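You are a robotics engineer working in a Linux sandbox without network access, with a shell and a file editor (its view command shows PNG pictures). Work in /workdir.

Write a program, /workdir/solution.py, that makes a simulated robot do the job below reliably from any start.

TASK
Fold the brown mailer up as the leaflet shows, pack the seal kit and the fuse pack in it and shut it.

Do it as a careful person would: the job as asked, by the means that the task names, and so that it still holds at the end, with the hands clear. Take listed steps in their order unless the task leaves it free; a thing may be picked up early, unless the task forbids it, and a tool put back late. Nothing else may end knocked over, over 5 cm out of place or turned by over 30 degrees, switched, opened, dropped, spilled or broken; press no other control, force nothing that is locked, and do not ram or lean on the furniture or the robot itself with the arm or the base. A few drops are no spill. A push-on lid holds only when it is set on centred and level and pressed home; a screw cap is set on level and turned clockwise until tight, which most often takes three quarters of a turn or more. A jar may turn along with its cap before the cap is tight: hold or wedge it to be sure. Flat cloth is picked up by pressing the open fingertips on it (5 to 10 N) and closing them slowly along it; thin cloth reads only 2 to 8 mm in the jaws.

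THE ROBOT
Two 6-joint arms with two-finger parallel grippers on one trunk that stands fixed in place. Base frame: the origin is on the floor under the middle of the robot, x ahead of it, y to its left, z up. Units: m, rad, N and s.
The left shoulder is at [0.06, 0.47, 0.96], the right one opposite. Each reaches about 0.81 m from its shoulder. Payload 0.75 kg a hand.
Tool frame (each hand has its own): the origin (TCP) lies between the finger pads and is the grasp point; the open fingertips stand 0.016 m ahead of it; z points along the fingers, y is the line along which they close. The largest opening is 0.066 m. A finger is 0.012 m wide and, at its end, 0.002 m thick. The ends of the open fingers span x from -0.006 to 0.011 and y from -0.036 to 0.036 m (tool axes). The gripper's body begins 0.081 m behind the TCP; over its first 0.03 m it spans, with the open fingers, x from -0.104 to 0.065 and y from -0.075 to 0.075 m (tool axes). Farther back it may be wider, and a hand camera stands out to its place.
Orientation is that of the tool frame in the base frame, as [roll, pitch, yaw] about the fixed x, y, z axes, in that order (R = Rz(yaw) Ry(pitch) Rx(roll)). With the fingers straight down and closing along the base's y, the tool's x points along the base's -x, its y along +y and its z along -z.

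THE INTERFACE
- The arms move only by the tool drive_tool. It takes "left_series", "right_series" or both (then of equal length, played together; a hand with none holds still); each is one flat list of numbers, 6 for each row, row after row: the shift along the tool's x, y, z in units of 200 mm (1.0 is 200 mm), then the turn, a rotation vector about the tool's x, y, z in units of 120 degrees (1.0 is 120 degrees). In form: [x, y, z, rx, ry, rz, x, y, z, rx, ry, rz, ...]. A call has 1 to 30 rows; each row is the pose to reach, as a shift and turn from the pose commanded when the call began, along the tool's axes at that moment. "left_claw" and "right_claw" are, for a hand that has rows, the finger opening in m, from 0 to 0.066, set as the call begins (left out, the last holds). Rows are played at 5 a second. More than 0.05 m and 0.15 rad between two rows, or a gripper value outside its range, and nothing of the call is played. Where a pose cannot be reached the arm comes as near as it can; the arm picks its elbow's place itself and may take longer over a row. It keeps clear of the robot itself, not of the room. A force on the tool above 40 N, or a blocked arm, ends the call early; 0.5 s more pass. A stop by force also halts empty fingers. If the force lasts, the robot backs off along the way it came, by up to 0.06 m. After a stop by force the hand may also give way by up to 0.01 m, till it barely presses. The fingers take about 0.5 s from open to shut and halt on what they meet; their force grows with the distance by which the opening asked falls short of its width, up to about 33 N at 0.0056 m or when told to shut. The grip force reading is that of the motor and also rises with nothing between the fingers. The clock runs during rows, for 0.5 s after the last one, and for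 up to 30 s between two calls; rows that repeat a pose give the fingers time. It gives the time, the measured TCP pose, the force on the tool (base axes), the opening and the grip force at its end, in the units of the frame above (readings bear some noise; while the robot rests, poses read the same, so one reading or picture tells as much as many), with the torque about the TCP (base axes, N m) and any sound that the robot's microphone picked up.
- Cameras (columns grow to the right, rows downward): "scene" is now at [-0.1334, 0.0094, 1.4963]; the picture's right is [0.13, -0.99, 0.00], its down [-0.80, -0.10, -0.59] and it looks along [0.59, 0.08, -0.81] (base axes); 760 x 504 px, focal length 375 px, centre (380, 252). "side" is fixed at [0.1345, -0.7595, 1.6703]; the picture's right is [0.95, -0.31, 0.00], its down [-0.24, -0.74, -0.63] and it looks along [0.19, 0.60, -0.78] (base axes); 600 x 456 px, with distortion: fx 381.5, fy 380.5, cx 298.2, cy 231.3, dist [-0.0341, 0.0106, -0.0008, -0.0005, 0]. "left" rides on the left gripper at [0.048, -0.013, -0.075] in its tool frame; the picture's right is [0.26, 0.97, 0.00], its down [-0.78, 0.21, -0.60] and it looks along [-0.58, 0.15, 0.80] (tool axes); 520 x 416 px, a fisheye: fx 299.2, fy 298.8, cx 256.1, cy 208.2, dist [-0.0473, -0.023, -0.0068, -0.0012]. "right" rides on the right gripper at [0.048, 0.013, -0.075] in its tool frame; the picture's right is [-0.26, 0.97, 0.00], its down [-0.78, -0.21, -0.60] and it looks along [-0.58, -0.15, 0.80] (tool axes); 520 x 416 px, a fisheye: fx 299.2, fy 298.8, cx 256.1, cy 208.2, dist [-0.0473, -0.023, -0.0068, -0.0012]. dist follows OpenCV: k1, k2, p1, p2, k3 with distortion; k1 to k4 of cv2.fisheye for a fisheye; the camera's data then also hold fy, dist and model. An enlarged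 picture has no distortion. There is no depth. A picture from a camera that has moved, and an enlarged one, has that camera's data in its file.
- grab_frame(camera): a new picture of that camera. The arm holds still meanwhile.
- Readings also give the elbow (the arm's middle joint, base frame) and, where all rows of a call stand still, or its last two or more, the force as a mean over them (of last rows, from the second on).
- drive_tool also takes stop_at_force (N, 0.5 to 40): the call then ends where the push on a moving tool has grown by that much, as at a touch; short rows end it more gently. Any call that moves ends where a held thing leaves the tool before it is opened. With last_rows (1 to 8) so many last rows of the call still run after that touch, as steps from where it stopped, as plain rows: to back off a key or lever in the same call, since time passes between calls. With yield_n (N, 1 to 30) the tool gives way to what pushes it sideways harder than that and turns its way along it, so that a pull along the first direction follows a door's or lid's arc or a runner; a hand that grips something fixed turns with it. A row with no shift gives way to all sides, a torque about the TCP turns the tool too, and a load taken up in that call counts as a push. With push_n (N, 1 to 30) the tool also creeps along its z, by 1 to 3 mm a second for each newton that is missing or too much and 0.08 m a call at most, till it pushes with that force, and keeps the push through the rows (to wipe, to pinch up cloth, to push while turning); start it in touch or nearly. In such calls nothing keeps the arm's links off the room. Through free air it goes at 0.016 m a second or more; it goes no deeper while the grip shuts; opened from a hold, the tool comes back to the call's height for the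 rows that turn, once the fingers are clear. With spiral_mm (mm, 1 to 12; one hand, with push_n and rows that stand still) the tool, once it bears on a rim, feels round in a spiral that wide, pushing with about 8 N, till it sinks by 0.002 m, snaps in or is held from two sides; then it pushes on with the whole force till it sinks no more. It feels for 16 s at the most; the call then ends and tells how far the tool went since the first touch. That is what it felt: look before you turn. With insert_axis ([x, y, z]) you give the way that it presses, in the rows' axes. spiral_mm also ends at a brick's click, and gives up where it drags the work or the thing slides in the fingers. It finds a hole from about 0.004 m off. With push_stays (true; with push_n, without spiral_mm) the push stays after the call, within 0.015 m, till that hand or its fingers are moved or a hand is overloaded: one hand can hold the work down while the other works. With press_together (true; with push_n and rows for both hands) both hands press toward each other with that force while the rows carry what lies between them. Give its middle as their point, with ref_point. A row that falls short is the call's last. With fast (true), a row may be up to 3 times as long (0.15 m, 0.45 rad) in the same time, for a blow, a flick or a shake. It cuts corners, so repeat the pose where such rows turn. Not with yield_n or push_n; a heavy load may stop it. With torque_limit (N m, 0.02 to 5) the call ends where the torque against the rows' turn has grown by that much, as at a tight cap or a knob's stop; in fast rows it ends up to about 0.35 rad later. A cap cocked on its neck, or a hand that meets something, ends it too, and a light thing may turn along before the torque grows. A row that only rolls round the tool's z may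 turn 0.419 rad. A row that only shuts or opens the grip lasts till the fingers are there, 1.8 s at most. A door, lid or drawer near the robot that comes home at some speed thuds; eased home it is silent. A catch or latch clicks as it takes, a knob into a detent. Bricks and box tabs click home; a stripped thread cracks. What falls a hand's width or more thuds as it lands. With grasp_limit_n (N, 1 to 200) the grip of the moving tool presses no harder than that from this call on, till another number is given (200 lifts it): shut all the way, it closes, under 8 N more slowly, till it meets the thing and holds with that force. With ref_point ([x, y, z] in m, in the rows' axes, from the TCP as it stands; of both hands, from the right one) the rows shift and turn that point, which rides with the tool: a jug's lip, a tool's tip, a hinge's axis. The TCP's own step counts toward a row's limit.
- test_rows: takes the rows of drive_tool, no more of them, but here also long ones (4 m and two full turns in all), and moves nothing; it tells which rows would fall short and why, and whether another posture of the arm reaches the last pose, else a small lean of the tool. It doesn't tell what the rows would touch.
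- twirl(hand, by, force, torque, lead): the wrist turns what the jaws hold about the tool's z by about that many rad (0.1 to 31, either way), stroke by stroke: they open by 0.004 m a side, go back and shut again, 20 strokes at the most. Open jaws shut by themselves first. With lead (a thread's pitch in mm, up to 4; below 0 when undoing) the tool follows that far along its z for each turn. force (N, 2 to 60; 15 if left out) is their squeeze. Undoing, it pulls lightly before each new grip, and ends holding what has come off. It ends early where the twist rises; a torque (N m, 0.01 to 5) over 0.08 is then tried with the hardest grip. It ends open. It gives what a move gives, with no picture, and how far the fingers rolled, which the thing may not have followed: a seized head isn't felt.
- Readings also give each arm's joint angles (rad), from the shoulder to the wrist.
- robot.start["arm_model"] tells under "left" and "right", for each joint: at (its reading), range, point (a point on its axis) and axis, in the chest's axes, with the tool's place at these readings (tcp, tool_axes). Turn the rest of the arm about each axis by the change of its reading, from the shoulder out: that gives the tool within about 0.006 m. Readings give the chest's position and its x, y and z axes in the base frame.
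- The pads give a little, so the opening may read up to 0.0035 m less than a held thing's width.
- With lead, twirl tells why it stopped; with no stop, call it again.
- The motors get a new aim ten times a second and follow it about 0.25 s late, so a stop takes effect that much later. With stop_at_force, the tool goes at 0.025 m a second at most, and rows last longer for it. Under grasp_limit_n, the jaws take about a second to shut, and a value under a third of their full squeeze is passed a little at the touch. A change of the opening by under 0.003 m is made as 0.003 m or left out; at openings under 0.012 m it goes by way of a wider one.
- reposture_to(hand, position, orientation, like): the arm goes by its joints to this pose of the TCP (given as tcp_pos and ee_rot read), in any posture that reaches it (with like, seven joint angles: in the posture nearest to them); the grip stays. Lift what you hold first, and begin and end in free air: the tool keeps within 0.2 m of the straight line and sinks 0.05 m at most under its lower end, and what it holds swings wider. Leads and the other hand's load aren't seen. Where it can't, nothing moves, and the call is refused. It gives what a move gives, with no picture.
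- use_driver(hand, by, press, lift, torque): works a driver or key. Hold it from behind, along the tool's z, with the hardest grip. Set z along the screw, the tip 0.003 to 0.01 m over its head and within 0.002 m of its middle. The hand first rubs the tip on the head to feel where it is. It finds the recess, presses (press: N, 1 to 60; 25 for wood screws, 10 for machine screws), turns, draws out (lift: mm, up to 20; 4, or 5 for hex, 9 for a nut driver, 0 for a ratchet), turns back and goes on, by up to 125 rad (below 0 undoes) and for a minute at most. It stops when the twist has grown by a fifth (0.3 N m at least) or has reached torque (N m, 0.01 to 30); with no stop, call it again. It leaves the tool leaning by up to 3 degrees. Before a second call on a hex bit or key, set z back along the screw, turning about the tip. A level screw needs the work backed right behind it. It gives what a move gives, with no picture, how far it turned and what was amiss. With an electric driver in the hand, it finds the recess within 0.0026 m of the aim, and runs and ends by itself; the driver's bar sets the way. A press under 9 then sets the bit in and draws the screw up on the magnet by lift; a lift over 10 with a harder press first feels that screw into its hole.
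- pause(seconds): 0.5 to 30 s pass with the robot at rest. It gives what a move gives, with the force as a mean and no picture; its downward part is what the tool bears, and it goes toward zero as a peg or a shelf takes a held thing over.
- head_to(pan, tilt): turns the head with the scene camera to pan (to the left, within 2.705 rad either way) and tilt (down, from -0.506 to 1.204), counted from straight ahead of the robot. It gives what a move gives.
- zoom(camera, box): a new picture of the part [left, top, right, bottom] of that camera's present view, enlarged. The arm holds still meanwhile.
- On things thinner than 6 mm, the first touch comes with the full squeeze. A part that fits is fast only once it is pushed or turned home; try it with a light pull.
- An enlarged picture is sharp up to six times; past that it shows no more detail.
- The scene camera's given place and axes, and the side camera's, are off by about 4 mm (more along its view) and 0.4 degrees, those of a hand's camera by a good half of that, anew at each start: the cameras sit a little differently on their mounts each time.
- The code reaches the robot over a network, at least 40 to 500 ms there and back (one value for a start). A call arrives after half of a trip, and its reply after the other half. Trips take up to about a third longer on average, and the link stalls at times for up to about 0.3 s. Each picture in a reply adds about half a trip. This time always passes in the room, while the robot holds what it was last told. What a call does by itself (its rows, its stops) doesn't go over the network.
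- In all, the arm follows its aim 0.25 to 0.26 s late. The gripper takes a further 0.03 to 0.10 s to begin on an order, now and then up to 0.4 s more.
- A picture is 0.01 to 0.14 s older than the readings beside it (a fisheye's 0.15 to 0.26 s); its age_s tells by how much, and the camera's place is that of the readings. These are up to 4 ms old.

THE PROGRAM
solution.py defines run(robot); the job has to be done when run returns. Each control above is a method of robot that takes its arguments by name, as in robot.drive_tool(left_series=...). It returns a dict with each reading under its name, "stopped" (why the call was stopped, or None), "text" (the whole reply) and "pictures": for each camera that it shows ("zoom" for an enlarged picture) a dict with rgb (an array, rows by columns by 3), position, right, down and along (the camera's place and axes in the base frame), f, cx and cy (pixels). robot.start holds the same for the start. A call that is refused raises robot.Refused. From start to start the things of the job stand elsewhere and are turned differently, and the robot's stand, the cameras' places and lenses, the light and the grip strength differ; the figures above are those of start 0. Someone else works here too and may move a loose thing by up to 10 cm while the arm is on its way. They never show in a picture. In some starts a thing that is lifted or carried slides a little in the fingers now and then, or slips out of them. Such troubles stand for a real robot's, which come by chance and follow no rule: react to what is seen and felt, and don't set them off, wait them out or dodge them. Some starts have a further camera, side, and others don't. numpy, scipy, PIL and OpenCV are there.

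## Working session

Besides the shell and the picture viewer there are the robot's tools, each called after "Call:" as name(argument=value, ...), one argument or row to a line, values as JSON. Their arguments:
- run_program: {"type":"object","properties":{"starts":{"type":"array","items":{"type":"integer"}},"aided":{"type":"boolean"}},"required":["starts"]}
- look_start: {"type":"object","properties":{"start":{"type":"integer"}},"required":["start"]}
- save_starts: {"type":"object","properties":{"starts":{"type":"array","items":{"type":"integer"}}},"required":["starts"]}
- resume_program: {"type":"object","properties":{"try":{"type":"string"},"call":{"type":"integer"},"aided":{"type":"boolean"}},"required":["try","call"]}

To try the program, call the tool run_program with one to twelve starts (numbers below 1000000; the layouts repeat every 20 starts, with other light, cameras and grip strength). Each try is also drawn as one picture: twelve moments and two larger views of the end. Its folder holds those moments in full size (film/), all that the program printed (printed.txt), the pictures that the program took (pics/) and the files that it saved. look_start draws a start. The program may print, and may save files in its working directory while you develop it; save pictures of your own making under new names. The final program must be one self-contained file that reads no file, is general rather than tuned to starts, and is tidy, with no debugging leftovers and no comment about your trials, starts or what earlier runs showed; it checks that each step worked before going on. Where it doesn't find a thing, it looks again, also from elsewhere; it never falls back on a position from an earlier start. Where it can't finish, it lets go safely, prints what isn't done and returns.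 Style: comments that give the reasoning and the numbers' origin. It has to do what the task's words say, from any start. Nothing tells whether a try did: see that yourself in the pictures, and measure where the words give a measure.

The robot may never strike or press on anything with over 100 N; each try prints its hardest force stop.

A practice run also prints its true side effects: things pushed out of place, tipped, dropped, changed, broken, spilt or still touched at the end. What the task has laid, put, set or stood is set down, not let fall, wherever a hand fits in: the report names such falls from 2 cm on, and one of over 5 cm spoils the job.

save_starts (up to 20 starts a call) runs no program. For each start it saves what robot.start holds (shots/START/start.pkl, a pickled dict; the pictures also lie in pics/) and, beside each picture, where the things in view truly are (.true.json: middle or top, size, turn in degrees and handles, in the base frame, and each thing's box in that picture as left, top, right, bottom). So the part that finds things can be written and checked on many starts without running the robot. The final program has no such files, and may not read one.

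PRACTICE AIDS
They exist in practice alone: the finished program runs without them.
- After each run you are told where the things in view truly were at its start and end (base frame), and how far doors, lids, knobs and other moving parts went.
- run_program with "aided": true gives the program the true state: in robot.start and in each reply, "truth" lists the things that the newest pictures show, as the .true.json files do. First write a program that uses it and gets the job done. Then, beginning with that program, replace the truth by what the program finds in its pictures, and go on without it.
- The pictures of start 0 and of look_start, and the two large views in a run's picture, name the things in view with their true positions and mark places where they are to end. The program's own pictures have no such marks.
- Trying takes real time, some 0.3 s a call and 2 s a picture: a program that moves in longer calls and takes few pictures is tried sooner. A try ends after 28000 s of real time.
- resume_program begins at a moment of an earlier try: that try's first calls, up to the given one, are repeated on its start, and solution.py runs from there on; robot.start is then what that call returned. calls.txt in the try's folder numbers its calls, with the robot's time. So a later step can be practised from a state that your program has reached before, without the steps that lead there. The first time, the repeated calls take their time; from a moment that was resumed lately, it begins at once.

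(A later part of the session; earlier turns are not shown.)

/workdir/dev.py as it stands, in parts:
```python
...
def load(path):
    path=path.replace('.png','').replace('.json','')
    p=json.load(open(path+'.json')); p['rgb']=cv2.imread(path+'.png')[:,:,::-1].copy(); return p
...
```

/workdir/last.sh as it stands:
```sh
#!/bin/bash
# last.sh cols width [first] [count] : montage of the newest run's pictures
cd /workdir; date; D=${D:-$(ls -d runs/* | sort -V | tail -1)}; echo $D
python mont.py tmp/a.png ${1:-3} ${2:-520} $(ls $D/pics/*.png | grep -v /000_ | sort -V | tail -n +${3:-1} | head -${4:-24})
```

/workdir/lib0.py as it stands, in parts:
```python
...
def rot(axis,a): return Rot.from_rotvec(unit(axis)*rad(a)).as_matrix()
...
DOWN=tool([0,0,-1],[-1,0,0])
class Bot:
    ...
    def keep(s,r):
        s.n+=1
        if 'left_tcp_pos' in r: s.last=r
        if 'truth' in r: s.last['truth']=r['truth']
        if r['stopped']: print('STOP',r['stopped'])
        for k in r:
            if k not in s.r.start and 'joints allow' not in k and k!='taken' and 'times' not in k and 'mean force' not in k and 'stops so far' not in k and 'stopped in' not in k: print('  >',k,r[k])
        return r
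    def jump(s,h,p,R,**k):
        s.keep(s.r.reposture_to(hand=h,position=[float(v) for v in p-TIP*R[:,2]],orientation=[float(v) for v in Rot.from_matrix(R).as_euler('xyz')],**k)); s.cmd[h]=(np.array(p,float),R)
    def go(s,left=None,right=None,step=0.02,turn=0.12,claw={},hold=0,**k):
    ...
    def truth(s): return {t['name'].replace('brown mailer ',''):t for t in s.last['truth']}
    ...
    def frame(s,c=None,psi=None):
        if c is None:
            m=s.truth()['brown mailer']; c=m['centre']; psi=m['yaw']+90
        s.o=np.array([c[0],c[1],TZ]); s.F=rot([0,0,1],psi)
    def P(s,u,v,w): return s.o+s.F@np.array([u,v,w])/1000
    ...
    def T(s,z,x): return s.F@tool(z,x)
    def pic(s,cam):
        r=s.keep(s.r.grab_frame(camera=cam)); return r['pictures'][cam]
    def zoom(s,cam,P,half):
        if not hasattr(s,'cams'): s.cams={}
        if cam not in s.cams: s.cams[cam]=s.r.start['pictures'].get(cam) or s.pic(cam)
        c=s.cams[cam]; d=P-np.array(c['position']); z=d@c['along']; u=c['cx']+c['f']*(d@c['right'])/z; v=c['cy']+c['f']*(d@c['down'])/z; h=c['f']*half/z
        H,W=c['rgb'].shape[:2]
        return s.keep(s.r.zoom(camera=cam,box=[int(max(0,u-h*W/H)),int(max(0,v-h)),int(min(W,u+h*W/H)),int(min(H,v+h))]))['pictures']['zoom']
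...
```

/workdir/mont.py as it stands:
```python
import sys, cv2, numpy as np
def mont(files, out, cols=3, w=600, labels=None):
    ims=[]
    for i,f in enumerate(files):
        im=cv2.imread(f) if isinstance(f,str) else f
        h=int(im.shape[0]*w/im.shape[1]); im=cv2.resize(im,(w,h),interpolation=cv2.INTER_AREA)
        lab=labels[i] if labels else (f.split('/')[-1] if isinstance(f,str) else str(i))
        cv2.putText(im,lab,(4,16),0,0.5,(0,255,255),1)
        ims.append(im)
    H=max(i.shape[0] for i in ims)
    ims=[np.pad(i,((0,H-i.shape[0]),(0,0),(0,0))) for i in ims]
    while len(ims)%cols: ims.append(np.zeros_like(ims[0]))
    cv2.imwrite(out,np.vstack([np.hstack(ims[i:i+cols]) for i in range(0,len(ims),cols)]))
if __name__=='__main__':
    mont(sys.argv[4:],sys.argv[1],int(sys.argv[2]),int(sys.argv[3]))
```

Call:
run_program(
  starts=[6],
  aided=true,
)

```text
start 6: the program ran to its end; ended at 51 s after 44 calls; force stops 3, the hardest at 43 N; side effects: none; picture: runs/006_start6/film.png
truly, at the start (base frame, m): brown mailer middle [0.343, -0.005, 0.741], turned -83.0 degrees; seal kit middle [0.539, 0.279, 0.749], turned 55.0 degrees; brown mailer inside top [0.347, -0.004, 0.743], turned -83.0 degrees; fuse pack middle [0.5, -0.23, 0.749], turned -88.0 degrees; brown mailer left outer wall middle [0.327, 0.124, 0.741], turned to -0.0 degrees (shut 90.0, open 0.0); brown mailer left wall top middle [0.323, 0.159, 0.741], turned to 0.0 degrees (shut 90.0, open 0.0); brown mailer left inner wall middle [0.318, 0.193, 0.741], turned to 0.0 degrees (shut 90.0, open 0.0); brown mailer left back ear middle [0.416, 0.126, 0.741], turned to 0.0 degrees (shut 90.0, open 0.0); brown mailer left front ear middle [0.239, 0.104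, 0.741], turned to -0.0 degrees (shut 90.0, open 0.0); brown mailer back wall middle [0.433, 0.006, 0.741], turned to -0.0 degrees (shut 90.0, open 0.0); brown mailer front wall middle [0.253, -0.016, 0.741], turned to 0.0 degrees (shut 90.0, open 0.0); brown mailer left lid wing middle [0.508, 0.127, 0.741], turned to 0.0 degrees (shut 90.0, open 0.0); brown mailer lid middle [0.521, 0.017, 0.741], turned to -0.0 degrees (shut 90.0, open 0.0); brown mailer right outer wall middle [0.359, -0.134, 0.741], turned to -0.0 degrees (shut 90.0, open 0.0); brown mailer right back ear middle [0.446, -0.114, 0.741], turned to 0.0 degrees (shut 90.0, open 0.0); brown mailer right front ear middle [0.269, -0.136, 0.741], turned to -0.0 degrees (shut 90.0, open 0.0)
truly, at the end (base frame, m): brown mailer middle [0.342, 0.009, 0.742], turned -85.0 degrees; seal kit middle [0.539, 0.279, 0.749], turned 55.0 degrees; brown mailer inside top [0.346, 0.009, 0.743], turned -85.0 degrees; fuse pack middle [0.5, -0.23, 0.749], turned -88.0 degrees; brown mailer right inner wall middle [0.36, -0.189, 0.742], turned to -0.0 degrees (shut 90.0, open 0.0); brown mailer front wall middle [0.252, 0.001, 0.742], turned to -0.0 degrees (shut 90.0, open 0.0); brown mailer back wall middle [0.432, 0.017, 0.742], turned to -0.0 degrees (shut 90.0, open 0.0); brown mailer left outer wall middle [0.33, 0.139, 0.742], turned to -0.0 degrees (shut 90.0, open 0.0); brown mailer right wall top middle [0.357, -0.155, 0.742], turned to -0.0 degrees (shut 90.0, open 0.0); brown mailer left front ear middle [0.242, 0.122, 0.742], turned to 0.0 degrees (shut 90.0, open 0.0); brown mailer left back ear middle [0.419, 0.138, 0.742], turned to 0.0 degrees (shut 90.0, open 0.0); brown mailer left wall top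 middle [0.327, 0.173, 0.742], turned to 0.0 degrees (shut 90.0, open 0.0); brown mailer right outer wall middle [0.354, -0.12, 0.742], turned to 0.0 degrees (shut 90.0, open 0.0); brown mailer right front ear middle [0.264, -0.12, 0.742], turned to 0.0 degrees (shut 90.0, open 0.0); brown mailer right back ear middle [0.442, -0.103, 0.742], turned to 0.0 degrees (shut 90.0, open 0.0); brown mailer left inner wall middle [0.323, 0.207, 0.742], turned to 0.0 degrees (shut 90.0, open 0.0)
truly, parts that move: brown mailer left outer wall turns from 90 (shut) to 0 (open) degrees: -0 at the start, -0 to -0 on the way, -0 at the end; brown mailer left wall top turns from 90 (shut) to 0 (open) degrees: 0 at the start, 0 to 0 on the way, 0 at the end; brown mailer left inner wall turns from 90 (shut) to 0 (open) degrees: 0 at the start, 0 to 0 on the way, 0 at the end; brown mailer left back ear turns from 90 (shut) to 0 (open) degrees: 0 at the start, 0 to 0 on the way, 0 at the end; brown mailer left front ear turns from 90 (shut) to 0 (open) degrees: -0 at the start, -0 to -0 on the way, 0 at the end; brown mailer back wall turns from 90 (shut) to 0 (open) degrees: -0 at the start, -0 to -0 on the way, -0 at the end; brown mailer front wall turns from 90 (shut) to 0 (open) degrees: 0 at the start, 0 to 0 on the way, -0 at the end; brown mailer left lid wing turns from 90 (shut) to 0 (open) degrees: 0 at the start, 0 to 0 on the way, 0 at the end
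n the tool passed its limit at 40 N (the readings are from after the stop); the commanded pose is now the measured one
22 v-230 | r [   2.9 -241.9   11.2] e[0. 0. 0.] F[1. 1. 4.] | [0.343, -0.005, 0.741] -83.0 0 
23 v-225 | r [   5.  -241.5   11. ] e[  5.  -16.5   8. ] F[-17. -14.  29.] | [0.343, -0.005, 0.741] -83.0 0 
STOP stopped in row 1 (right hand): the force on the tool passed its limit at 43 N (the readings are from after the stop); the commanded pose is now the measured one
24 v-220 | r [   7.7 -241.3   11.5] e[0. 0. 0.] F[2. 1. 1.] | [0.343, -0.005, 0.741] -83.0 0 
STOP stopped in row 6 (right hand): the force on the tool passed its limit at 40 N (the readings are from after the stop); the commanded pose is now the measured one
25 v-215 | r [   8.8 -237.6   10.7] e[0. 0. 0.] F[-1. -0.  2.] | [0.343, -0.005, 0.741] -83.0 0 
26 a3 | r [   9.4 -237.3   10.2] e[  9.4 -24.4   4.2] F[-16. -15.  22.] | [0.343, -0.005, 0.741] -83.0 0 
27 a6 | r [  -3.1 -212.    11. ] e[-3.1  0.3 -1. ] F[-2. -0.  0.] | [0.343, -0.005, 0.741] -83.0 0 
28 a10 | r [  -1.9 -212.5   14.1] e[-1.9 -1.2 -5.9] F[ 3.  1. -7.] | [0.343, -0.005, 0.741] -83.0 0 
29 a20 | r [  -0.4 -206.3   33.4] e[-0.4 -0.2 -5.9] F[ 5.  1. -6.] | [0.343, -0.005, 0.741] -83.0 0 
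30 pic | l [-0.6 39.5  2.2] e[-0.6 -0.5 -7.8] F[ 0.  0. -0.] r [  -0.4 -206.3   33.4] e[-0.4 -0.2 -5.9] F[ 5.  1. -6.] | [0.343, -0.005, 0.741] -83.0 0 
34 down 15 | r [  -6.3 -242.7    0.4] e[-6.3 -2.7 -2.6] F[-6. -2.  7.] | [0.343, -0.005, 0.741] -83.0 0 
35 v-230 | r [  -4.  -240.2    0.2] e[ -4.  -10.2  -2.8] F[-9. -6. 11.] | [0.343, -0.005, 0.741] -83.0 0 
36 v-225 | r [  -2.6 -237.     0.2] e[ -2.6 -12.   -2.8] F[-5. -8.  8.] | [0.343, -0.005, 0.741] -83.0 0 
37 v-220 | r [  -1.4 -232.4    0.4] e[ -1.4 -12.4  -2.6] F[-8. -8. 10.] | [0.343, -0.005, 0.741] -83.0 0 
38 v-215 | r [  -1.  -229.5    0.2] e[ -1.  -14.5  -2.8] F[-8. -9. 11.] | [0.343, -0.003, 0.742] -83.0 0 
39 a3 | r [  -2.9 -223.9    0.4] e[ -2.9 -11.1  -5.6] F[-3. -5.  1.] | [0.342, 0.003, 0.741] -84.0 0 
40 a6 | r [  -7.5 -217.6    1.5] e[ -7.5  -5.2 -10.5] F[-1. -1. -3.] | [0.342, 0.009, 0.742] -85.0 0 
41 a10 | r [  -8.3 -217.3    5.6] e[ -8.3  -6.1 -14.4] F[-1.  0. -4.] | [0.342, 0.009, 0.742] -85.0 0 
42 a20 | r [  -8.3 -211.5   25.4] e[ -8.3  -5.4 -13.9] F[ 0.  0. -4.] | [0.342, 0.009, 0.742] -85.0 0 
43 pic | l [-0.4 39.5  2.2] e[-0.4 -0.5 -7.8] F[ 0. -0.  0.] r [  -8.3 -211.5   25.4] e[ -8.3  -5.4 -13.9] F[ 0.  0. -4.] | [0.342, 0.009, 0.742] -85.0 0
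```

```bash
cd /workdir && ./last.sh; head -c 1500 runs/006*/printed.txt
```

```text
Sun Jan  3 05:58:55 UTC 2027
runs/006_start6
3 above | l [-0.9 41.8  7.3] e[-0.9  1.8 -2.7] F[ 0. -1.  2.] r [  -4.9 -246.5    7. ] e[-4.9 -1.5 -3. ] F[-2. -0.  3.] | [0.343, -0.005, 0.741] -83.0 0 
  > left_still pressing with 12
4 hold | l [-0.2 39.7  1.9] e[-0.2 -0.3 -8.1] F[-2.  6. 15.] r [  -4.9 -246.5    6.9] e[-4.9 -1.5 -3.1] F[-2. -2.  3.] | [0.343, -0.005, 0.741] -83.0 0 
  > left_still pressing with 12
  > left_still pressing with 12
  > left_still pressing with 12
8 down 35 | r [  -5.6 -241.4    0.3] e[-5.6 -1.4 -2.7] F[-5. -2.  6.] | [0.343, -0.005, 0.741] -83.0 0 
  > left_still pressing with 12
9 v-230 | r [  -4.3 -240.4    0.4] e[ -4.3 -10.4  -2.6] F[-9. -9. 15.] | [0.343, -0.005, 0.741] -83.0 0 
  > left_still pressing with 12
10 v-225 | r [  -2.8 -238.9    0.3] e[ -2.8 -13.9  -2.7] F[-10. -11.  15.] | [0.343, -0.005, 0.741] -83.0 0 
  > left_still pressing with 12
11 v-220 | r [  -0.9 -235.8    0.5] e[ -0.9 -15.8  -2.5] F[ -9. -13.  16.] | [0.343, -0.005, 0.741] -83.0 0 
  > left_still pressing with 12
12 v-215 | r [   2.5 -231.6    0.2] e[  2.5 -16.6  -2.8] F[-3. -8.  7.] | [0.343, -0.005, 0.741] -83.0 0 
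  > left_still pressing with 12
13 a3 | r [   3.6 -231.7    0.4] e[  3.6 -18.8  -5.6] F[ -5. -10.   4.] | [0.343, -0.005, 0.741] -83.0 0 
  > left_still pressing with 12
14 a6 | r [   2.  -231.5    0.4] e[  2.  -19.2 -11.7] F[ 0. -8. -1.] | [0.343, -0.005, 0.741] -83.0 0 
  > left_still pressing with 12
15 a10 | r [  -7.8 -214.5    7.6] e[ -7.8  -3.3 -12.4] F[ 1.  1. -4.] | [0.343, -0.005, 0.741] -83.
```

View /workdir/tmp/a.png

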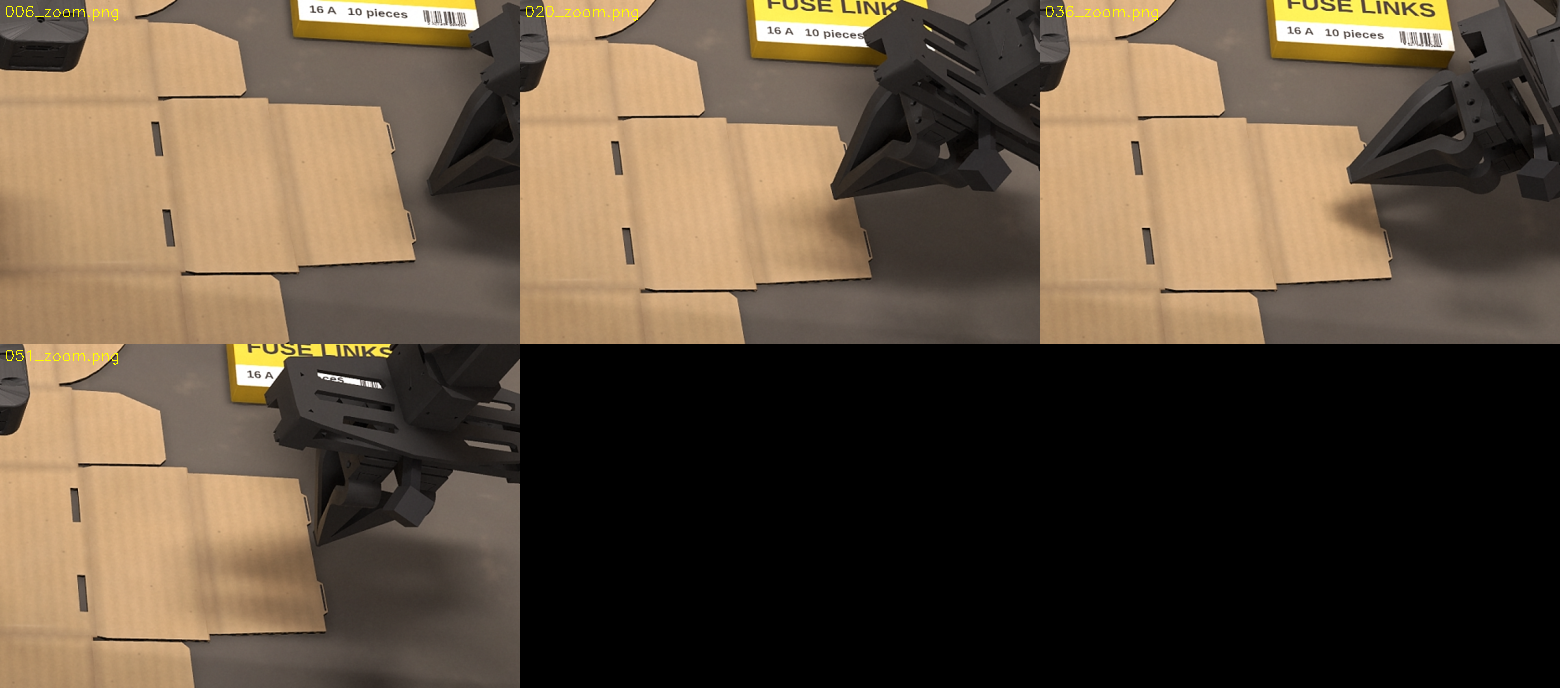

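```bash
cd /workdir && sed -i "s/and 'mean force' not in k/and 'mean force' not in k and 'still pressing' not in k/" lib0.py && cat > e2.py <<'EOF'
def run(robot):
    b=Bot(robot); b.frame(); P=b.P
    rng=np.random.default_rng(1); log=[]
    def rec(h,pic=None):
        log.append(dict(h=h,cmd=b.cmd[h],r={k:v for k,v in b.last.items() if k not in('pictures','truth','text')},pic=pic))
    for h,sg in(('left',1),('right',-1)):
        b.jump(h,np.array([0.33,0.45*sg,0.95]),DOWN)
    b.keep(robot.head_to(pan=0,tilt=0.95)); b.cams={'scene':b.pic('scene')}
    z=b.zoom('scene',P(70,0,0),0.2)
    for h,sg in(('left',1),('right',-1)):
        b.jump(h,P(60,60*sg,130),DOWN)
        for i in range(12):
            p=P(rng.uniform(0,130),sg*rng.uniform(-60,200),rng.uniform(50,130))
            az=np.arctan2(p[1]-0.47*sg,p[0]-0.06)
            R=rot([-np.sin(az),np.cos(az),0],rng.uniform(-45,15))@rot([np.cos(az),np.sin(az),0],rng.uniform(-25,25))@rot([0,0,1],deg(az)+rng.uniform(-130,130))@DOWN
            b.go(**{h:(p,R)},step=0.04,turn=0.14,hold=2); rec(h,b.pic(h))
            for j in range(4):
                p=p+rng.normal(size=3)*0.006
                b.go(**{h:(p,R)},step=0.005,hold=2); rec(h)
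        b.jump(h,np.array([0.33,0.45*sg,0.95]),DOWN)
    pickle.dump(dict(log=log,model=robot.start['arm_model'],truth=b.truth(),zoom=z),open('log.pkl','wb'))
EOF
cat lib0.py e2.py > solution.py
```

```text
(no output)
```

Call:
run_program(
  starts=[6,9,14],
  aided=true,
)

```text
start 6: the program ran to its end; ended at 239 s after 154 calls; force stops 1, the hardest at 50 N; side effects: none; picture: runs/007_start6/film.png
truly, at the start (base frame, m): brown mailer middle [0.343, -0.005, 0.741], turned -83.0 degrees; seal kit middle [0.539, 0.279, 0.749], turned 55.0 degrees; brown mailer inside top [0.347, -0.004, 0.743], turned -83.0 degrees; fuse pack middle [0.5, -0.23, 0.749], turned -88.0 degrees; brown mailer left outer wall middle [0.327, 0.124, 0.741], turned to -0.0 degrees (shut 90.0, open 0.0); brown mailer left wall top middle [0.323, 0.159, 0.741], turned to 0.0 degrees (shut 90.0, open 0.0); brown mailer left inner wall middle [0.318, 0.193, 0.741], turned to 0.0 degrees (shut 90.0, open 0.0); brown mailer left back ear middle [0.416, 0.126, 0.741], turned to 0.0 degrees (shut 90.0, open 0.0); brown mailer left front ear middle [0.239, 0.104, 0.741], turned to -0.0 degrees (shut 90.0, open 0.0); brown mailer back wall middle [0.433, 0.006, 0.741], turned to -0.0 degrees (shut 90.0, open 0.0); brown mailer front wall middle [0.253, -0.016, 0.741], turned to 0.0 degrees (shut 90.0, open 0.0); brown mailer left lid wing middle [0.508, 0.127, 0.741], turned to 0.0 degrees (shut 90.0, open 0.0); brown mailer lid middle [0.521, 0.017, 0.741], turned to -0.0 degrees (shut 90.0, open 0.0); brown mailer right outer wall middle [0.359, -0.134, 0.741], turned to -0.0 degrees (shut 90.0, open 0.0); brown mailer right back ear middle [0.446,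 -0.114, 0.741], turned to 0.0 degrees (shut 90.0, open 0.0); brown mailer right front ear middle [0.269, -0.136, 0.741], turned to -0.0 degrees (shut 90.0, open 0.0)
truly, at the end (base frame, m): brown mailer middle [0.348, 0.012, 0.742], turned -84.0 degrees; seal kit middle [0.539, 0.279, 0.749], turned 55.0 degrees; brown mailer inside top [0.352, 0.013, 0.743], turned -84.0 degrees; fuse pack middle [0.5, -0.23, 0.749], turned -88.0 degrees; brown mailer left inner wall middle [0.326, 0.21, 0.742], turned to 0.0 degrees (shut 90.0, open 0.0); brown mailer right inner wall middle [0.369, -0.186, 0.742], turned to 0.0 degrees (shut 90.0, open 0.0); brown mailer left wall top middle [0.33, 0.176, 0.742], turned to -0.0 degrees (shut 90.0, open 0.0); brown mailer right wall top middle [0.366, -0.152, 0.742], turned to -0.0 degrees (shut 90.0, open 0.0); brown mailer left outer wall middle [0.334, 0.141, 0.742], turned to 0.1 degrees (shut 90.0, open 0.0); brown mailer left back ear middle [0.423, 0.142, 0.742], turned to 0.2 degrees (shut 90.0, open 0.0); brown mailer right outer wall middle [0.362, -0.117, 0.742], turned to -0.0 degrees (shut 90.0, open 0.0); brown mailer left front ear middle [0.246, 0.123, 0.742], turned to 0.1 degrees (shut 90.0, open 0.0); brown mailer right front ear middle [0.272, -0.118, 0.742], turned to 0.0 degrees (shut 90.0, open 0.0); brown mailer left lid wing middle [0.515, 0.142, 0.742], turned to 0.2 degrees (shut 90.0, open 0.0); brown mailer right back ear middle [0.45, -0.098, 0.742], turned to 0.0 degrees (shut 90.0, open 0.0)
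truly, parts that move: brown mailer left outer wall turns from 90 (shut) to 0 (open) degrees: -0 at the start, -0 to 0.1 on the way, 0.1 at the end; brown mailer left wall top turns from 90 (shut) to 0 (open) degrees: 0 at the start, 0 to 0 on the way, -0 at the end; brown mailer left inner wall turns from 90 (shut) to 0 (open) degrees: 0 at the start, 0 to 0 on the way, 0 at the end; brown mailer left back ear turns from 90 (shut) to 0 (open) degrees: 0 at the start, 0 to 0.2 on the way, 0.2 at the end; brown mailer left front ear turns from 90 (shut) to 0 (open) degrees: -0 at the start, -0 to 0.1 on the way, 0.1 at the end; brown mailer back wall turns from 90 (shut) to 0 (open) degrees: -0 at the start, -0 to -0 on the way, -0 at the end; brown mailer front wall turns from 90 (shut) to 0 (open) degrees: 0 at the start, 0 to 0 on the way, -0 at the end; brown mailer left lid wing turns from 90 (shut) to 0 (open) degrees: 0 at the start, 0 to 0.2 on the way, 0.2 at the end
  > left hand out of reach, approached as far as the arm can row 14 (row 14: joint 6 at its end (1 is at the shoulder); short by 0.005 m and 0.14 rad)
  > left hand out of reach, approached as far as the arm can row 1 (row 1: joint 6 at its end (1 is at the shoulder); short by 0.002 m and 0.122 rad)
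  > left hand out of reach, approached as far as the arm can row 1 (row 1: joint 6 at its end (1 is at the shoulder); short by 0.004 m and 0.122 rad)
STOP stopped in row 7 (left hand): the force on the tool passed its limit at 50 N (the readings are from after the stop); the commanded pose is now the measured one
  > left hand out of reach, approached as far as the arm can row 9 (row 9: joint 2 at its end (1 is at the shoulder); short by 0.003 m and 0.017 rad)
  > left hand out of reach, approached as far as the arm can row 1 (row 1: joint 2 at its end (1 is at the shoulder); short by 0.005 m and 0.017 rad)
  > right hand out of reach, approached as far as the arm can row 6 (row 6: joint 6 at its end (1 is at the shoulder); short by 0.02 m and 0.07 rad)
  > right hand out of reach, approached as far as the arm can row 11 (row 11: joint 2 at its end (1 is at the shoulder); short by 0.009 m and 0.105 rad)
  > right hand out of reach, approached as far as the arm can row 19 (row 19: joint 6 at its end (1 is at the shoulder); short by 0.006 m and 0.105 rad)

start 9: the program ran to its end; ended at 231 s after 154 calls; force stops 1, the hardest at 49 N; side effects: none; picture: runs/007_start9/film.png
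truly, at the start (base frame, m): brown mailer middle [0.305, 0.026, 0.741], turned -87.0 degrees; seal kit middle [0.524, 0.311, 0.749], turned -143.0 degrees; brown mailer inside top [0.309, 0.026, 0.743], turned -87.0 degrees; fuse pack middle [0.54, -0.284, 0.749], turned -165.0 degrees; brown mailer right outer wall middle [0.313, -0.104, 0.741], turned to -0.0 degrees (shut 90.0, open 0.0); brown mailer right wall top middle [0.315, -0.138, 0.741], turned to 0.0 degrees (shut 90.0, open 0.0); brown mailer right inner wall middle [0.317, -0.173, 0.741], turned to 0.0 degrees (shut 90.0, open 0.0); brown mailer left back ear middle [0.387, 0.152, 0.741], turned to 0.0 degrees (shut 90.0, open 0.0); brown mailer right back ear middle [0.402, -0.089, 0.741], turned to 0.0 degrees (shut 90.0, open 0.0); brown mailer left inner wall middle [0.293, 0.225, 0.741], turned to 0.0 degrees (shut 90.0, open 0.0); brown mailer left wall top middle [0.295, 0.191, 0.741], turned to 0.0 degrees (shut 90.0, open 0.0); brown mailer left outer wall middle [0.298, 0.156, 0.741], turned to -0.0 degrees (shut 90.0, open 0.0); brown mailer right front ear middle [0.223, -0.1, 0.741], turned to -0.0 degrees (shut 90.0, open 0.0); brown mailer left lid wing middle [0.479, 0.147, 0.741], turned to 0.0 degrees (shut 90.0, open 0.0); brown mailer back wall middle [0.396, 0.032, 0.741], turned to -0.0 degrees (shut 90.0, open 0.0); brown mailer right lid wing middle [0.492, -0.073, 0.741], turned to 0.0 degrees (shut 90.0, open 0.0)
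truly, at the end (base frame, m): brown mailer middle [0.309, 0.041, 0.742], turned -88.0 degrees; seal kit middle [0.524, 0.311, 0.749], turned -143.0 degrees; brown mailer inside top [0.313, 0.041, 0.743], turned -88.0 degrees; fuse pack middle [0.54, -0.284, 0.749], turned -165.0 degrees; brown mailer left inner wall middle [0.301, 0.24, 0.742], turned to -0.0 degrees (shut 90.0, open 0.0); brown mailer left wall top middle [0.303, 0.205, 0.742], turned to -0.0 degrees (shut 90.0, open 0.0); brown mailer left outer wall middle [0.304, 0.17, 0.742], turned to 0.0 degrees (shut 90.0, open 0.0); brown mailer left back ear middle [0.394, 0.165, 0.742], turned to 0.2 degrees (shut 90.0, open 0.0); brown mailer right inner wall middle [0.317, -0.158, 0.742], turned to 0.0 degrees (shut 90.0, open 0.0); brown mailer left front ear middle [0.215, 0.158, 0.742], turned to 0.0 degrees (shut 90.0, open 0.0); brown mailer right wall top middle [0.316, -0.124, 0.742], turned to 0.0 degrees (shut 90.0, open 0.0); brown mailer left lid wing middle [0.485, 0.158, 0.742], turned to 0.2 degrees (shut 90.0, open 0.0); brown mailer right outer wall middle [0.314, -0.089, 0.742], turned to -0.0 degrees (shut 90.0, open 0.0); brown mailer right back ear middle [0.403, -0.077, 0.742], turned to 0.0 degrees (shut 90.0, open 0.0); brown mailer right front ear middle [0.225, -0.084, 0.742], turned to 0.0 degrees (shut 90.0, open 0.0)
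truly, parts that move: brown mailer right outer wall turns from 90 (shut) to 0 (open) degrees: -0 at the start, -0 to -0 on the way, -0 at the end; brown mailer right wall top turns from 90 (shut) to 0 (open) degrees: 0 at the start, 0 to 0 on the way, 0 at the end; brown mailer right inner wall turns from 90 (shut) to 0 (open) degrees: 0 at the start, 0 to 0 on the way, 0 at the end; brown mailer left back ear turns from 90 (shut) to 0 (open) degrees: 0 at the start, -0.1 to 0.2 on the way, 0.2 at the end; brown mailer right back ear turns from 90 (shut) to 0 (open) degrees: 0 at the start, 0 to 0 on the way, 0 at the end; brown mailer left inner wall turns from 90 (shut) to 0 (open) degrees: 0 at the start, 0 to 0 on the way, -0 at the end; brown mailer left wall top turns from 90 (shut) to 0 (open) degrees: 0 at the start, 0 to 0 on the way, -0 at the end; brown mailer left outer wall turns from 90 (shut) to 0 (open) degrees: -0 at the start, -0 to -0 on the way, 0 at the end
  > left hand out of reach, approached as far as the arm can row 14 (row 14: joint 6 at its end (1 is at the shoulder); short by 0.003 m and 0.122 rad)
  > left hand out of reach, approached as far as the arm can row 1 (row 1: joint 6 at its end (1 is at the shoulder); short by 0.003 m and 0.105 rad)
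  > left hand out of reach, approached as far as the arm can row 1 (row 1: joint 6 at its end (1 is at the shoulder); short by 0.004 m and 0.122 rad)
STOP stopped in row 7 (left hand): the force on the tool passed its limit at 49 N (the readings are from after the stop); the commanded pose is now the measured one
  > left hand out of reach, approached as far as the arm can row 21 (row 21: joint 2 at its end (1 is at the shoulder); short by 0.006 m and 0.035 rad)
  > left hand out of reach, approached as far as the arm can row 1 (row 1: joint 2 at its end (1 is at the shoulder); short by 0.004 m and 0.017 rad)
  > right hand out of reach, approached as far as the arm can row 6 (row 6: joint 6 at its end (1 is at the shoulder); short by 0.034 m and 0.105 rad)
  > right hand out of reach, approached as far as the arm can row 10 (row 10: joint 2 at its end (1 is at the shoulder); short by 0.005 m and 0.07 rad)
  > right hand out of reach, approached as far as the arm can row 18 (row 18: joint 6 at its end (1 is at the shoulder); short by 0.005 m and 0.07 rad)

start 14: the program ran to its end; ended at 219 s after 154 calls; force stops 1, the hardest at 53 N; side effects: none; picture: runs/007_start14/film.png
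truly, at the start (base frame, m): brown mailer middle [0.329, 0.047, 0.741], turned -98.0 degrees; seal kit middle [0.545, 0.277, 0.749], turned 99.0 degrees; brown mailer inside top [0.333, 0.047, 0.743], turned -98.0 degrees; fuse pack middle [0.546, -0.152, 0.749], turned -3.0 degrees; brown mailer left inner wall middle [0.357, 0.245, 0.741], turned to 0.0 degrees (shut 90.0, open 0.0); brown mailer left wall top middle [0.352, 0.211, 0.741], turned to 0.0 degrees (shut 90.0, open 0.0); brown mailer left back ear middle [0.434, 0.155, 0.741], turned to 0.0 degrees (shut 90.0, open 0.0); brown mailer left outer wall middle [0.347, 0.176, 0.741], turned to -0.0 degrees (shut 90.0, open 0.0); brown mailer left lid wing middle [0.523, 0.132, 0.741], turned to 0.0 degrees (shut 90.0, open 0.0); brown mailer right outer wall middle [0.312, -0.081, 0.741], turned to -0.0 degrees (shut 90.0, open 0.0); brown mailer right wall top middle [0.307, -0.116, 0.741], turned to 0.0 degrees (shut 90.0, open 0.0); brown mailer right back ear middle [0.401, -0.085, 0.741], turned to 0.0 degrees (shut 90.0, open 0.0); brown mailer right inner wall middle [0.302, -0.15, 0.741], turned to 0.0 degrees (shut 90.0, open 0.0); brown mailer right front ear middle [0.224, -0.06, 0.741], turned to -0.0 degrees (shut 90.0, open 0.0); brown mailer left front ear middle [0.258, 0.18, 0.741], turned to -0.0 degrees (shut 90.0, open 0.0); brown mailer back wall middle [0.419, 0.035, 0.741], turned to -0.0 degrees (shut 90.0, open 0.0)
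truly, at the end (base frame, m): brown mailer middle [0.36, 0.083, 0.742], turned -96.0 degrees; seal kit middle [0.545, 0.277, 0.749], turned 99.0 degrees; brown mailer inside top [0.364, 0.083, 0.743], turned -96.0 degrees; fuse pack middle [0.546, -0.152, 0.749], turned -3.0 degrees; brown mailer left inner wall middle [0.382, 0.281, 0.742], turned to 0.0 degrees (shut 90.0, open 0.0); brown mailer left wall top middle [0.378, 0.247, 0.742], turned to 0.1 degrees (shut 90.0, open 0.0); brown mailer left front ear middle [0.285, 0.214, 0.742], turned to 0.1 degrees (shut 90.0, open 0.0); brown mailer left outer wall middle [0.374, 0.213, 0.741], turned to -0.0 degrees (shut 90.0, open 0.0); brown mailer left back ear middle [0.462, 0.194, 0.742], turned to 0.0 degrees (shut 90.0, open 0.0); brown mailer right inner wall middle [0.339, -0.115, 0.742], turned to 0.0 degrees (shut 90.0, open 0.0); brown mailer left lid wing middle [0.551, 0.174, 0.742], turned to 0.1 degrees (shut 90.0, open 0.0); brown mailer front wall middle [0.271, 0.093, 0.742], turned to 0.0 degrees (shut 90.0, open 0.0); brown mailer right wall top middle [0.342, -0.08, 0.742], turned to -0.0 degrees (shut 90.0, open 0.0)
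truly, parts that move: brown mailer left inner wall turns from 90 (shut) to 0 (open) degrees: 0 at the start, 0 to 0 on the way, 0 at the end; brown mailer left wall top turns from 90 (shut) to 0 (open) degrees: 0 at the start, 0 to 0.1 on the way, 0.1 at the end; brown mailer left back ear turns from 90 (shut) to 0 (open) degrees: 0 at the start, 0 to 0 on the way, 0 at the end; brown mailer left outer wall turns from 90 (shut) to 0 (open) degrees: -0 at the start, -0 to -0 on the way, -0 at the end; brown mailer left lid wing turns from 90 (shut) to 0 (open) degrees: 0 at the start, 0 to 0.1 on the way, 0.1 at the end; brown mailer right outer wall turns from 90 (shut) to 0 (open) degrees: -0 at the start, -0 to -0 on the way, 0 at the end; brown mailer right wall top turns from 90 (shut) to 0 (open) degrees: 0 at the start, 0 to 0 on the way, -0 at the end; brown mailer right back ear turns from 90 (shut) to 0 (open) degrees: 0 at the start, 0 to 0 on the way, 0 at the end
  > left hand out of reach, approached as far as the arm can row 14 (row 14: joint 6 at its end (1 is at the shoulder); short by 0.004 m and 0.122 rad)
  > left hand out of reach, approached as far as the arm can row 1 (row 1: joint 6 at its end (1 is at the shoulder); short by 0.003 m and 0.122 rad)
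  > left hand out of reach, approached as far as the arm can row 1 (row 1: joint 6 at its end (1 is at the shoulder); short by 0.005 m and 0.122 rad)
STOP stopped in row 7 (left hand): the force on the tool passed its limit at 53 N (the readings are from after the stop); the commanded pose is now the measured one
  > left hand out of reach, approached as far as the arm can row 16 (row 16: joint 2 at its end (1 is at the shoulder); short by 0.003 m and 0.017 rad)
  > left hand out of reach, approached as far as the arm can row 1 (row 1: joint 2 at its end (1 is at the shoulder); short by 0.005 m and 0.017 rad)
  > right hand out of reach, approached as far as the arm can row 5 (row 5: joint 6 at its end (1 is at the shoulder); short by 0.009 m and 0.017 rad)
  > right hand out of reach, approached as far as the arm can row 7 (row 7: joint 2 at its end (1 is at the shoulder); short by 0.004 m and 0.07 rad)
  > right hand out of reach, approached as far as the arm can row 15 (row 15: joint 6 at its end (1 is at the shoulder); short by 0.004 m and 0.07 rad)
  > right hand out of reach, approached as far as the arm can row 6 (row 6: joint 2 at its end (1 is at the shoulder); short by 0.003 m and 0.07 rad)
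  > right hand out of reach, approached as far as the arm can row 2 (row 2: the arm would meet the robot's body; short by 0.023 m and 0.052 rad)
  > right hand out of reach, approached as far as the arm can row 2 (row 2: the arm would meet the robot's body; short by 0.004 m and 0.157 rad)
  > right hand out of reach, approached as far as the arm can row 1 (row 1: the arm would meet the robot's body; short by 0.005 m and 0.0 rad)
  > right hand out of reach, approached as far as the arm can row 5 (row 5: the arm would meet the robot's body; short by 0.01 m and 0.087 rad)
```

```bash
cd /workdir; ls runs; ls runs/007*
```

```text
002_start0
003_start6
004_start6
005_start6
006_start6
007_start14
007_start6
007_start9
runs/007_start14:
calls.txt
film
film.png
log.pkl
pics
printed.txt
solution.py

runs/007_start6:
calls.txt
film
film.png
log.pkl
pics
printed.txt
solution.py

runs/007_start9:
calls.txt
film
film.png
log.pkl
pics
printed.txt
solution.py
```

```bash
cd /workdir && cat > kin.py <<'EOF'
import numpy as np
from scipy.spatial.transform import Rotation as Rot
IDX=[0,1,3,4,5,6]
def rodr(a,t):
    K=np.array([[0,-a[2],a[1]],[a[2],0,-a[0]],[-a[1],a[0],0]]); return np.eye(3)+np.sin(t)*K+(1-np.cos(t))*K@K
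class Chain:
    def __init__(s,m,chest=(0,0,0.96)):
        s.at=np.array(m['at'])[IDX]; s.rng=np.array(m['range'])[IDX]; s.pt=np.array(m['point'])[IDX]+chest
        s.ax=np.array(m['axis'])[IDX]; s.ax/=np.linalg.norm(s.ax,axis=1)[:,None]
        s.R=Rot.from_matrix(np.array(m['tool_axes']).T).as_matrix(); s.p=np.array(m['tcp'])+chest+0.016*s.R[:,2]
    def fk(s,q):
        R=np.eye(3); t=np.zeros(3); A=[];O=[]
        for a,o,d in zip(s.ax,s.pt,q-s.at):
            A.append(R@a); O.append(R@o+t); E=rodr(a,d); t=t+R@(o-E@o); R=R@E
        p=R@s.p+t; A=np.array(A); s.O=np.array(O); s.A=A
        return p,R@s.R,np.vstack([np.cross(A,p-s.O).T,A.T])
    def ik(s,p,R,q):
        q=np.array(q,float)
        for i in range(60):
            p0,R0,J=s.fk(q); e=np.r_[p-p0,Rot.from_matrix(R@R0.T).as_rotvec()]
            if np.abs(e).max()<1e-6: break
            d=np.linalg.solve(J.T@J+1e-6*np.eye(6),J.T@e); q+=d*min(1,0.3/np.abs(d).max())
        return q
EOF
python - <<'EOF'
from dev import *; from kin import *
np.set_printoptions(suppress=True,linewidth=200,precision=3)
for st in (6,9,14):
  D=pickle.load(open(f'runs/007_start{st}/log.pkl','rb'))
  for h in('left','right'):
    C=Chain(D['model'][h]); E=[];T=[];FK=[];Q=[]
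    if st==6:
        p,R,J=C.fk(np.zeros(6)); print(p,R.round(3).tolist(),C.O.round(4).tolist(),C.A.round(3).tolist())
    for l in D['log']:
        if l['h']!=h: continue
        r=l['r']; q=np.array(r[h+'_joint angles'])[IDX]; p,R,J=C.fk(q)
        Rm=Rot.from_euler('xyz',r[h+'_ee_rot']).as_matrix(); pm=r[h+'_tcp_pos']+0.016*Rm[:,2]
        FK.append(np.r_[(pm-p)*1000,Rot.from_matrix(Rm@R.T).as_rotvec()*57.3])
        qc=C.ik(*l['cmd'],q); 
        if np.abs(qc-q).max()>0.04: continue
        F=np.array(r.get(h+'_mean force',r[h+'_ft_force'])); tau=J.T@np.r_[F,r[h+'_ft_torque']+np.cross(-0.016*R[:,2],F)]
        E.append(qc-q);T.append(tau);Q.append(q)
    E=np.array(E);T=np.array(T)
    print(st,h,len(E),'fk err',np.abs(FK).max(0))
    print('  e mean',E.mean(0)*1000,'min',E.min(0)*1000,'max',E.max(0)*1000)
    print('  tau mean',T.mean(0),'sd',T.std(0),'kp',np.array([np.polyfit(E[:,j],T[:,j],1)[0] for j in range(6)]),'corr',np.array([np.corrcoef(E[:,j],T[:,j])[0,1] for j in range(6)]))
EOF
```

```text
[0.12  0.47  1.776] [[1.0, 0.001, -0.001], [-0.001, 1.0, -0.0], [0.001, 0.0, 1.0]] [[0.06, 0.47, 0.912], [0.06, 0.47, 0.96], [0.1196, 0.47, 1.26], [0.1195, 0.47, 1.46], [0.1196, 0.47, 1.56], [0.1196, 0.47, 1.6647]] [[0.0, 0.0, -1.0], [-0.0, 1.0, 0.0], [-0.0, 1.0, 0.0], [0.0, 0.0, -1.0], [-0.0, 1.0, -0.0], [-0.0, 0.0, -1.0]]
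6 left 26 fk err [0.693 0.76  0.741 0.166 0.166 0.108]
  e mean [ -0.229 -17.479  -5.27   -0.493  -1.134  -2.124] min [ -6.058 -36.35  -18.055  -5.76   -6.46   -6.829] max [5.571 0.022 4.869 4.431 4.743 3.754]
  tau mean [-0.16  -0.029 -0.244  0.067 -0.196  0.006] sd [0.315 0.756 1.85  0.169 1.204 0.043] kp [ -36.765  -21.094 -242.024    4.204  144.85    -1.217] corr [-0.327 -0.348 -0.921  0.063  0.417 -0.083]
[ 0.12  -0.47   1.776] [[1.0, -0.001, -0.001], [0.001, 1.0, -0.0], [0.001, 0.0, 1.0]] [[0.06, -0.47, 0.9119], [0.06, -0.47, 0.96], [0.1196, -0.47, 1.2601], [0.1196, -0.4701, 1.46], [0.1196, -0.47, 1.5601], [0.1197, -0.47, 1.6648]] [[0.0, 0.0, 1.0], [0.0, 1.0, 0.0], [0.0, 1.0, 0.0], [0.0, -0.0, 1.0], [-0.0, 1.0, -0.0], [-0.0, -0.0, 1.0]]
6 right 5 fk err [0.789 0.788 0.876 0.124 0.116 0.157]
  e mean [ -0.281 -32.572  -6.893   5.543   0.125  -3.887] min [ -1.676 -36.943 -15.759   2.666  -0.721  -5.963] max [  1.279 -22.617  -0.308   7.513   1.252  -0.478]
  tau mean [ 0.076  1.14  -0.862 -0.007 -0.637 -0.019] sd [0.183 0.217 1.174 0.033 0.622 0.034] kp [-110.72    20.276 -208.724  -12.25   671.304    8.04 ] corr [-0.748  0.488 -0.95  -0.599  0.8    0.531]
9 left 26 fk err [0.662 0.886 0.973 0.168 0.116 0.154]
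  e mean [  0.21  -13.222  -5.161  -2.14   -0.532   0.239] min [ -4.021 -31.218 -16.859  -7.532  -8.885  -6.038] max [ 6.043  0.802  3.786  3.353  8.242 11.575]
  tau mean [-0.086 -0.11  -0.079  0.075 -0.019  0.012] sd [0.303 0.677 1.767 0.14  0.993 0.04 ] kp [ -70.73   -12.145 -224.767   -1.973   24.192    1.014] corr [-0.666 -0.159 -0.894 -0.043  0.098  0.123]
9 right 5 fk err [0.865 0.749 1.102 0.201 0.164 0.186]
  e mean [ -2.417 -32.853  -1.664   3.532  -8.666  -6.634] min [ -4.631 -37.107 -12.061   1.057 -10.73  -10.079] max [ -1.117 -22.153   3.623   6.613  -6.166  -4.382]
  tau mean [ 0.107  0.863 -1.056 -0.021 -0.707 -0.03 ] sd [0.213 0.309 1.415 0.029 0.741 0.02 ] kp [-112.229   51.428 -256.82    -1.63   417.86     6.969] corr [-0.717  0.911 -0.986 -0.103  0.847  0.696]
14 left 26 fk err [0.603 0.764 0.657 0.117 0.153 0.148]
  e mean [  0.387 -15.187  -7.75   -1.912   0.273  -0.062] min [ -5.058 -30.606 -19.122 -12.639  -5.843  -8.013] max [ 6.592  1.633  5.419  2.811  9.991 12.161]
  tau mean [-0.081  0.043 -0.063  0.06  -0.053 -0.005] sd [0.331 0.865 1.739 0.183 0.993 0.047] kp [ -43.987  -31.97  -193.325    1.64    99.898    2.178] corr [-0.391 -0.356 -0.836  0.038  0.488  0.228]
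14 right 5 fk err [0.864 0.907 0.917 0.217 0.138 0.146]
  e mean [ -0.685 -31.036 -12.311  -0.217   3.668   1.436] min [ -3.594 -36.567 -24.845  -2.128   1.102  -0.417] max [  2.167 -18.012  -4.72    1.977   8.529   2.969]
  tau mean [ 0.027  0.963 -1.215 -0.006 -0.882 -0.009] sd [0.27  0.331 1.513 0.016 0.767 0.02 ] kp [ -65.777   44.794 -178.747    8.279  202.421    8.54 ] corr [-0.564  0.921 -0.841  0.709  0.775  0.493]
```

```bash
cd /workdir && cat > kin.py <<'EOF'
import numpy as np
from scipy.spatial.transform import Rotation as Rot
SIDE={'left':1,'right':-1}
UP_X,UP_Z,FORE,HAND=0.05955,0.3,0.3,0.216
UPPER=np.hypot(UP_X,UP_Z); BENT=np.arctan2(UP_X,UP_Z)
QMIN=np.array([-3.05,-1.81,0.035,-3.05,-1.83,-3.05]); QMAX=np.array([3.05,1.2217,3.1,3.05,2.199,3.05])
def Ry(a): c,s=np.cos(a),np.sin(a); return np.array([[c,0,s],[0,1,0],[-s,0,c]])
def Rz(a): c,s=np.cos(a),np.sin(a); return np.array([[c,-s,0],[s,c,0],[0,0,1]])
def joints(r,h):
    s=-SIDE[h]; return np.array(r[h+'_joint angles'])[[0,1,3,4,5,6]]*[s,1,1,s,1,s]
def fk(h,q,full=False):
    S=np.array([0.06,0.47*SIDE[h],0.96]); R1=Rz(q[0]); R2=R1@Ry(q[1]); E=S+R2@[UP_X,0,UP_Z]; R3=R2@Ry(q[2]); W=E+FORE*R3[:,2]
    R4=R3@Rz(q[3]); R=R4@Ry(q[4])@Rz(q[5]); p=W+HAND*R[:,2]
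    if not full: return p,R
    A=np.array([R1[:,2],R1[:,1],R1[:,1],R3[:,2],R4[:,1],R[:,2]]); O=np.array([S,S,E,W,W,W])
    return p,R,np.vstack([np.cross(A,p-O).T,A.T]),A,O
def ik(h,p,R,near=None,flip=False):
    d=p-HAND*R[:,2]-[0.06,0.47*SIDE[h],0.96]; q1=np.arctan2(d[1],d[0]); r=np.hypot(d[0],d[1]); L=np.hypot(r,d[2])
    a=np.arccos(np.clip((UPPER**2+L*L-FORE**2)/(2*UPPER*L),-1,1)); b=np.arccos(np.clip((L*L-UPPER**2-FORE**2)/(2*UPPER*FORE),-1,1))
    q2=np.arctan2(r,d[2])-a-BENT; q3=b+BENT; M=(Rz(q1)@Ry(q2+q3)).T@R
    sols=[np.array([q1,q2,q3,np.arctan2(s*M[1,2],s*M[0,2]),s*np.arccos(np.clip(M[2,2],-1,1)),np.arctan2(s*M[2,1],-s*M[2,0])]) for s in(1,-1)]
    if near is None: return sols[int(flip)]
    sols=[near+(q-near+np.pi)%(2*np.pi)-np.pi for q in sols]
    return min(sols,key=lambda q:np.abs(q-near).sum())
EOF
cat > e2.py <<'EOF'
def run(robot):
    b=Bot(robot); b.frame(); P=b.P
    rng=np.random.default_rng(1); log=[]
    def rec(h,pic=None,kind='free'):
        log.append(dict(h=h,cmd=b.cmd[h],r={k:v for k,v in b.last.items() if k not in('pictures','truth','text')},pic=pic,kind=kind))
    for h,sg in(('left',1),('right',-1)):
        b.jump(h,np.array([0.33,0.45*sg,0.95]),DOWN)
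    b.keep(robot.head_to(pan=0,tilt=0.95)); b.cams={'scene':b.pic('scene')}
    z=b.zoom('scene',P(70,0,0),0.2)
    for h,sg in(('left',1),('right',-1)):
        b.jump(h,P(60,100*sg,130),DOWN)
        for i in range(14):
            while True:
                p=P(rng.uniform(0,130),sg*rng.uniform(-60,200),rng.uniform(60,130))
                az=np.arctan2(p[1]-0.47*sg,p[0]-0.06)
                R=rot([-np.sin(az),np.cos(az),0],rng.uniform(-35,15))@rot([np.cos(az),np.sin(az),0],rng.uniform(-25,25))@rot([0,0,1],deg(az)+rng.uniform(-130,130))@DOWN
                q=ik(h,p,R)
                if q[1]<1.0 and q[2]>0.6 and q[4]>0.5 and abs(q[5])<2.7: break
            q0=ik(h,*b.cmd[h])
            b.go(**{h:[fk(h,q0+(q-q0)*t) for t in np.linspace(0,1,8)[1:]]},step=0.04,turn=0.14,hold=2); rec(h,b.pic(h))
            for j in range(6):
                q=q+rng.choice([-1,1],6)*rng.uniform(0.015,0.04,6)*np.array([1,1,1,2,1,2])
                if fk(h,q)[0][2]<0.785: q[1]-=0.06
                if j==0: pass
                b.go(**{h:fk(h,q)},step=0.01,turn=0.05,hold=2); rec(h)
        R=b.T([0,-0.2*sg,-1],[-1,0,0])
        b.jump(h,P(0,60*sg,80),R); b.go(**{h:(P(0,60*sg,3),R)},claw={h:0},step=0.01)
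        for d in ((0,0,-3),(0,0,-6),(10,0,-6),(20,0,-6),(-10,0,-6),(-20,0,-6),(0,8*sg,-8),(0,-8*sg,-3),(0,0,-3),(0,0,2),(0,0,7)):
            b.go(**{h:(P(d[0],60*sg+d[1],d[2]),R)},step=0.004,hold=4); rec(h,kind='press')
        b.go(**{h:(P(0,60*sg,80),R)})
        b.jump(h,np.array([0.33,0.45*sg,0.95]),DOWN)
    pickle.dump(dict(log=log,model=robot.start['arm_model'],truth=b.truth(),zoom=z),open('log.pkl','wb'))
EOF
cat kin.py lib0.py e2.py > solution.py
```

```text
(no output)
```

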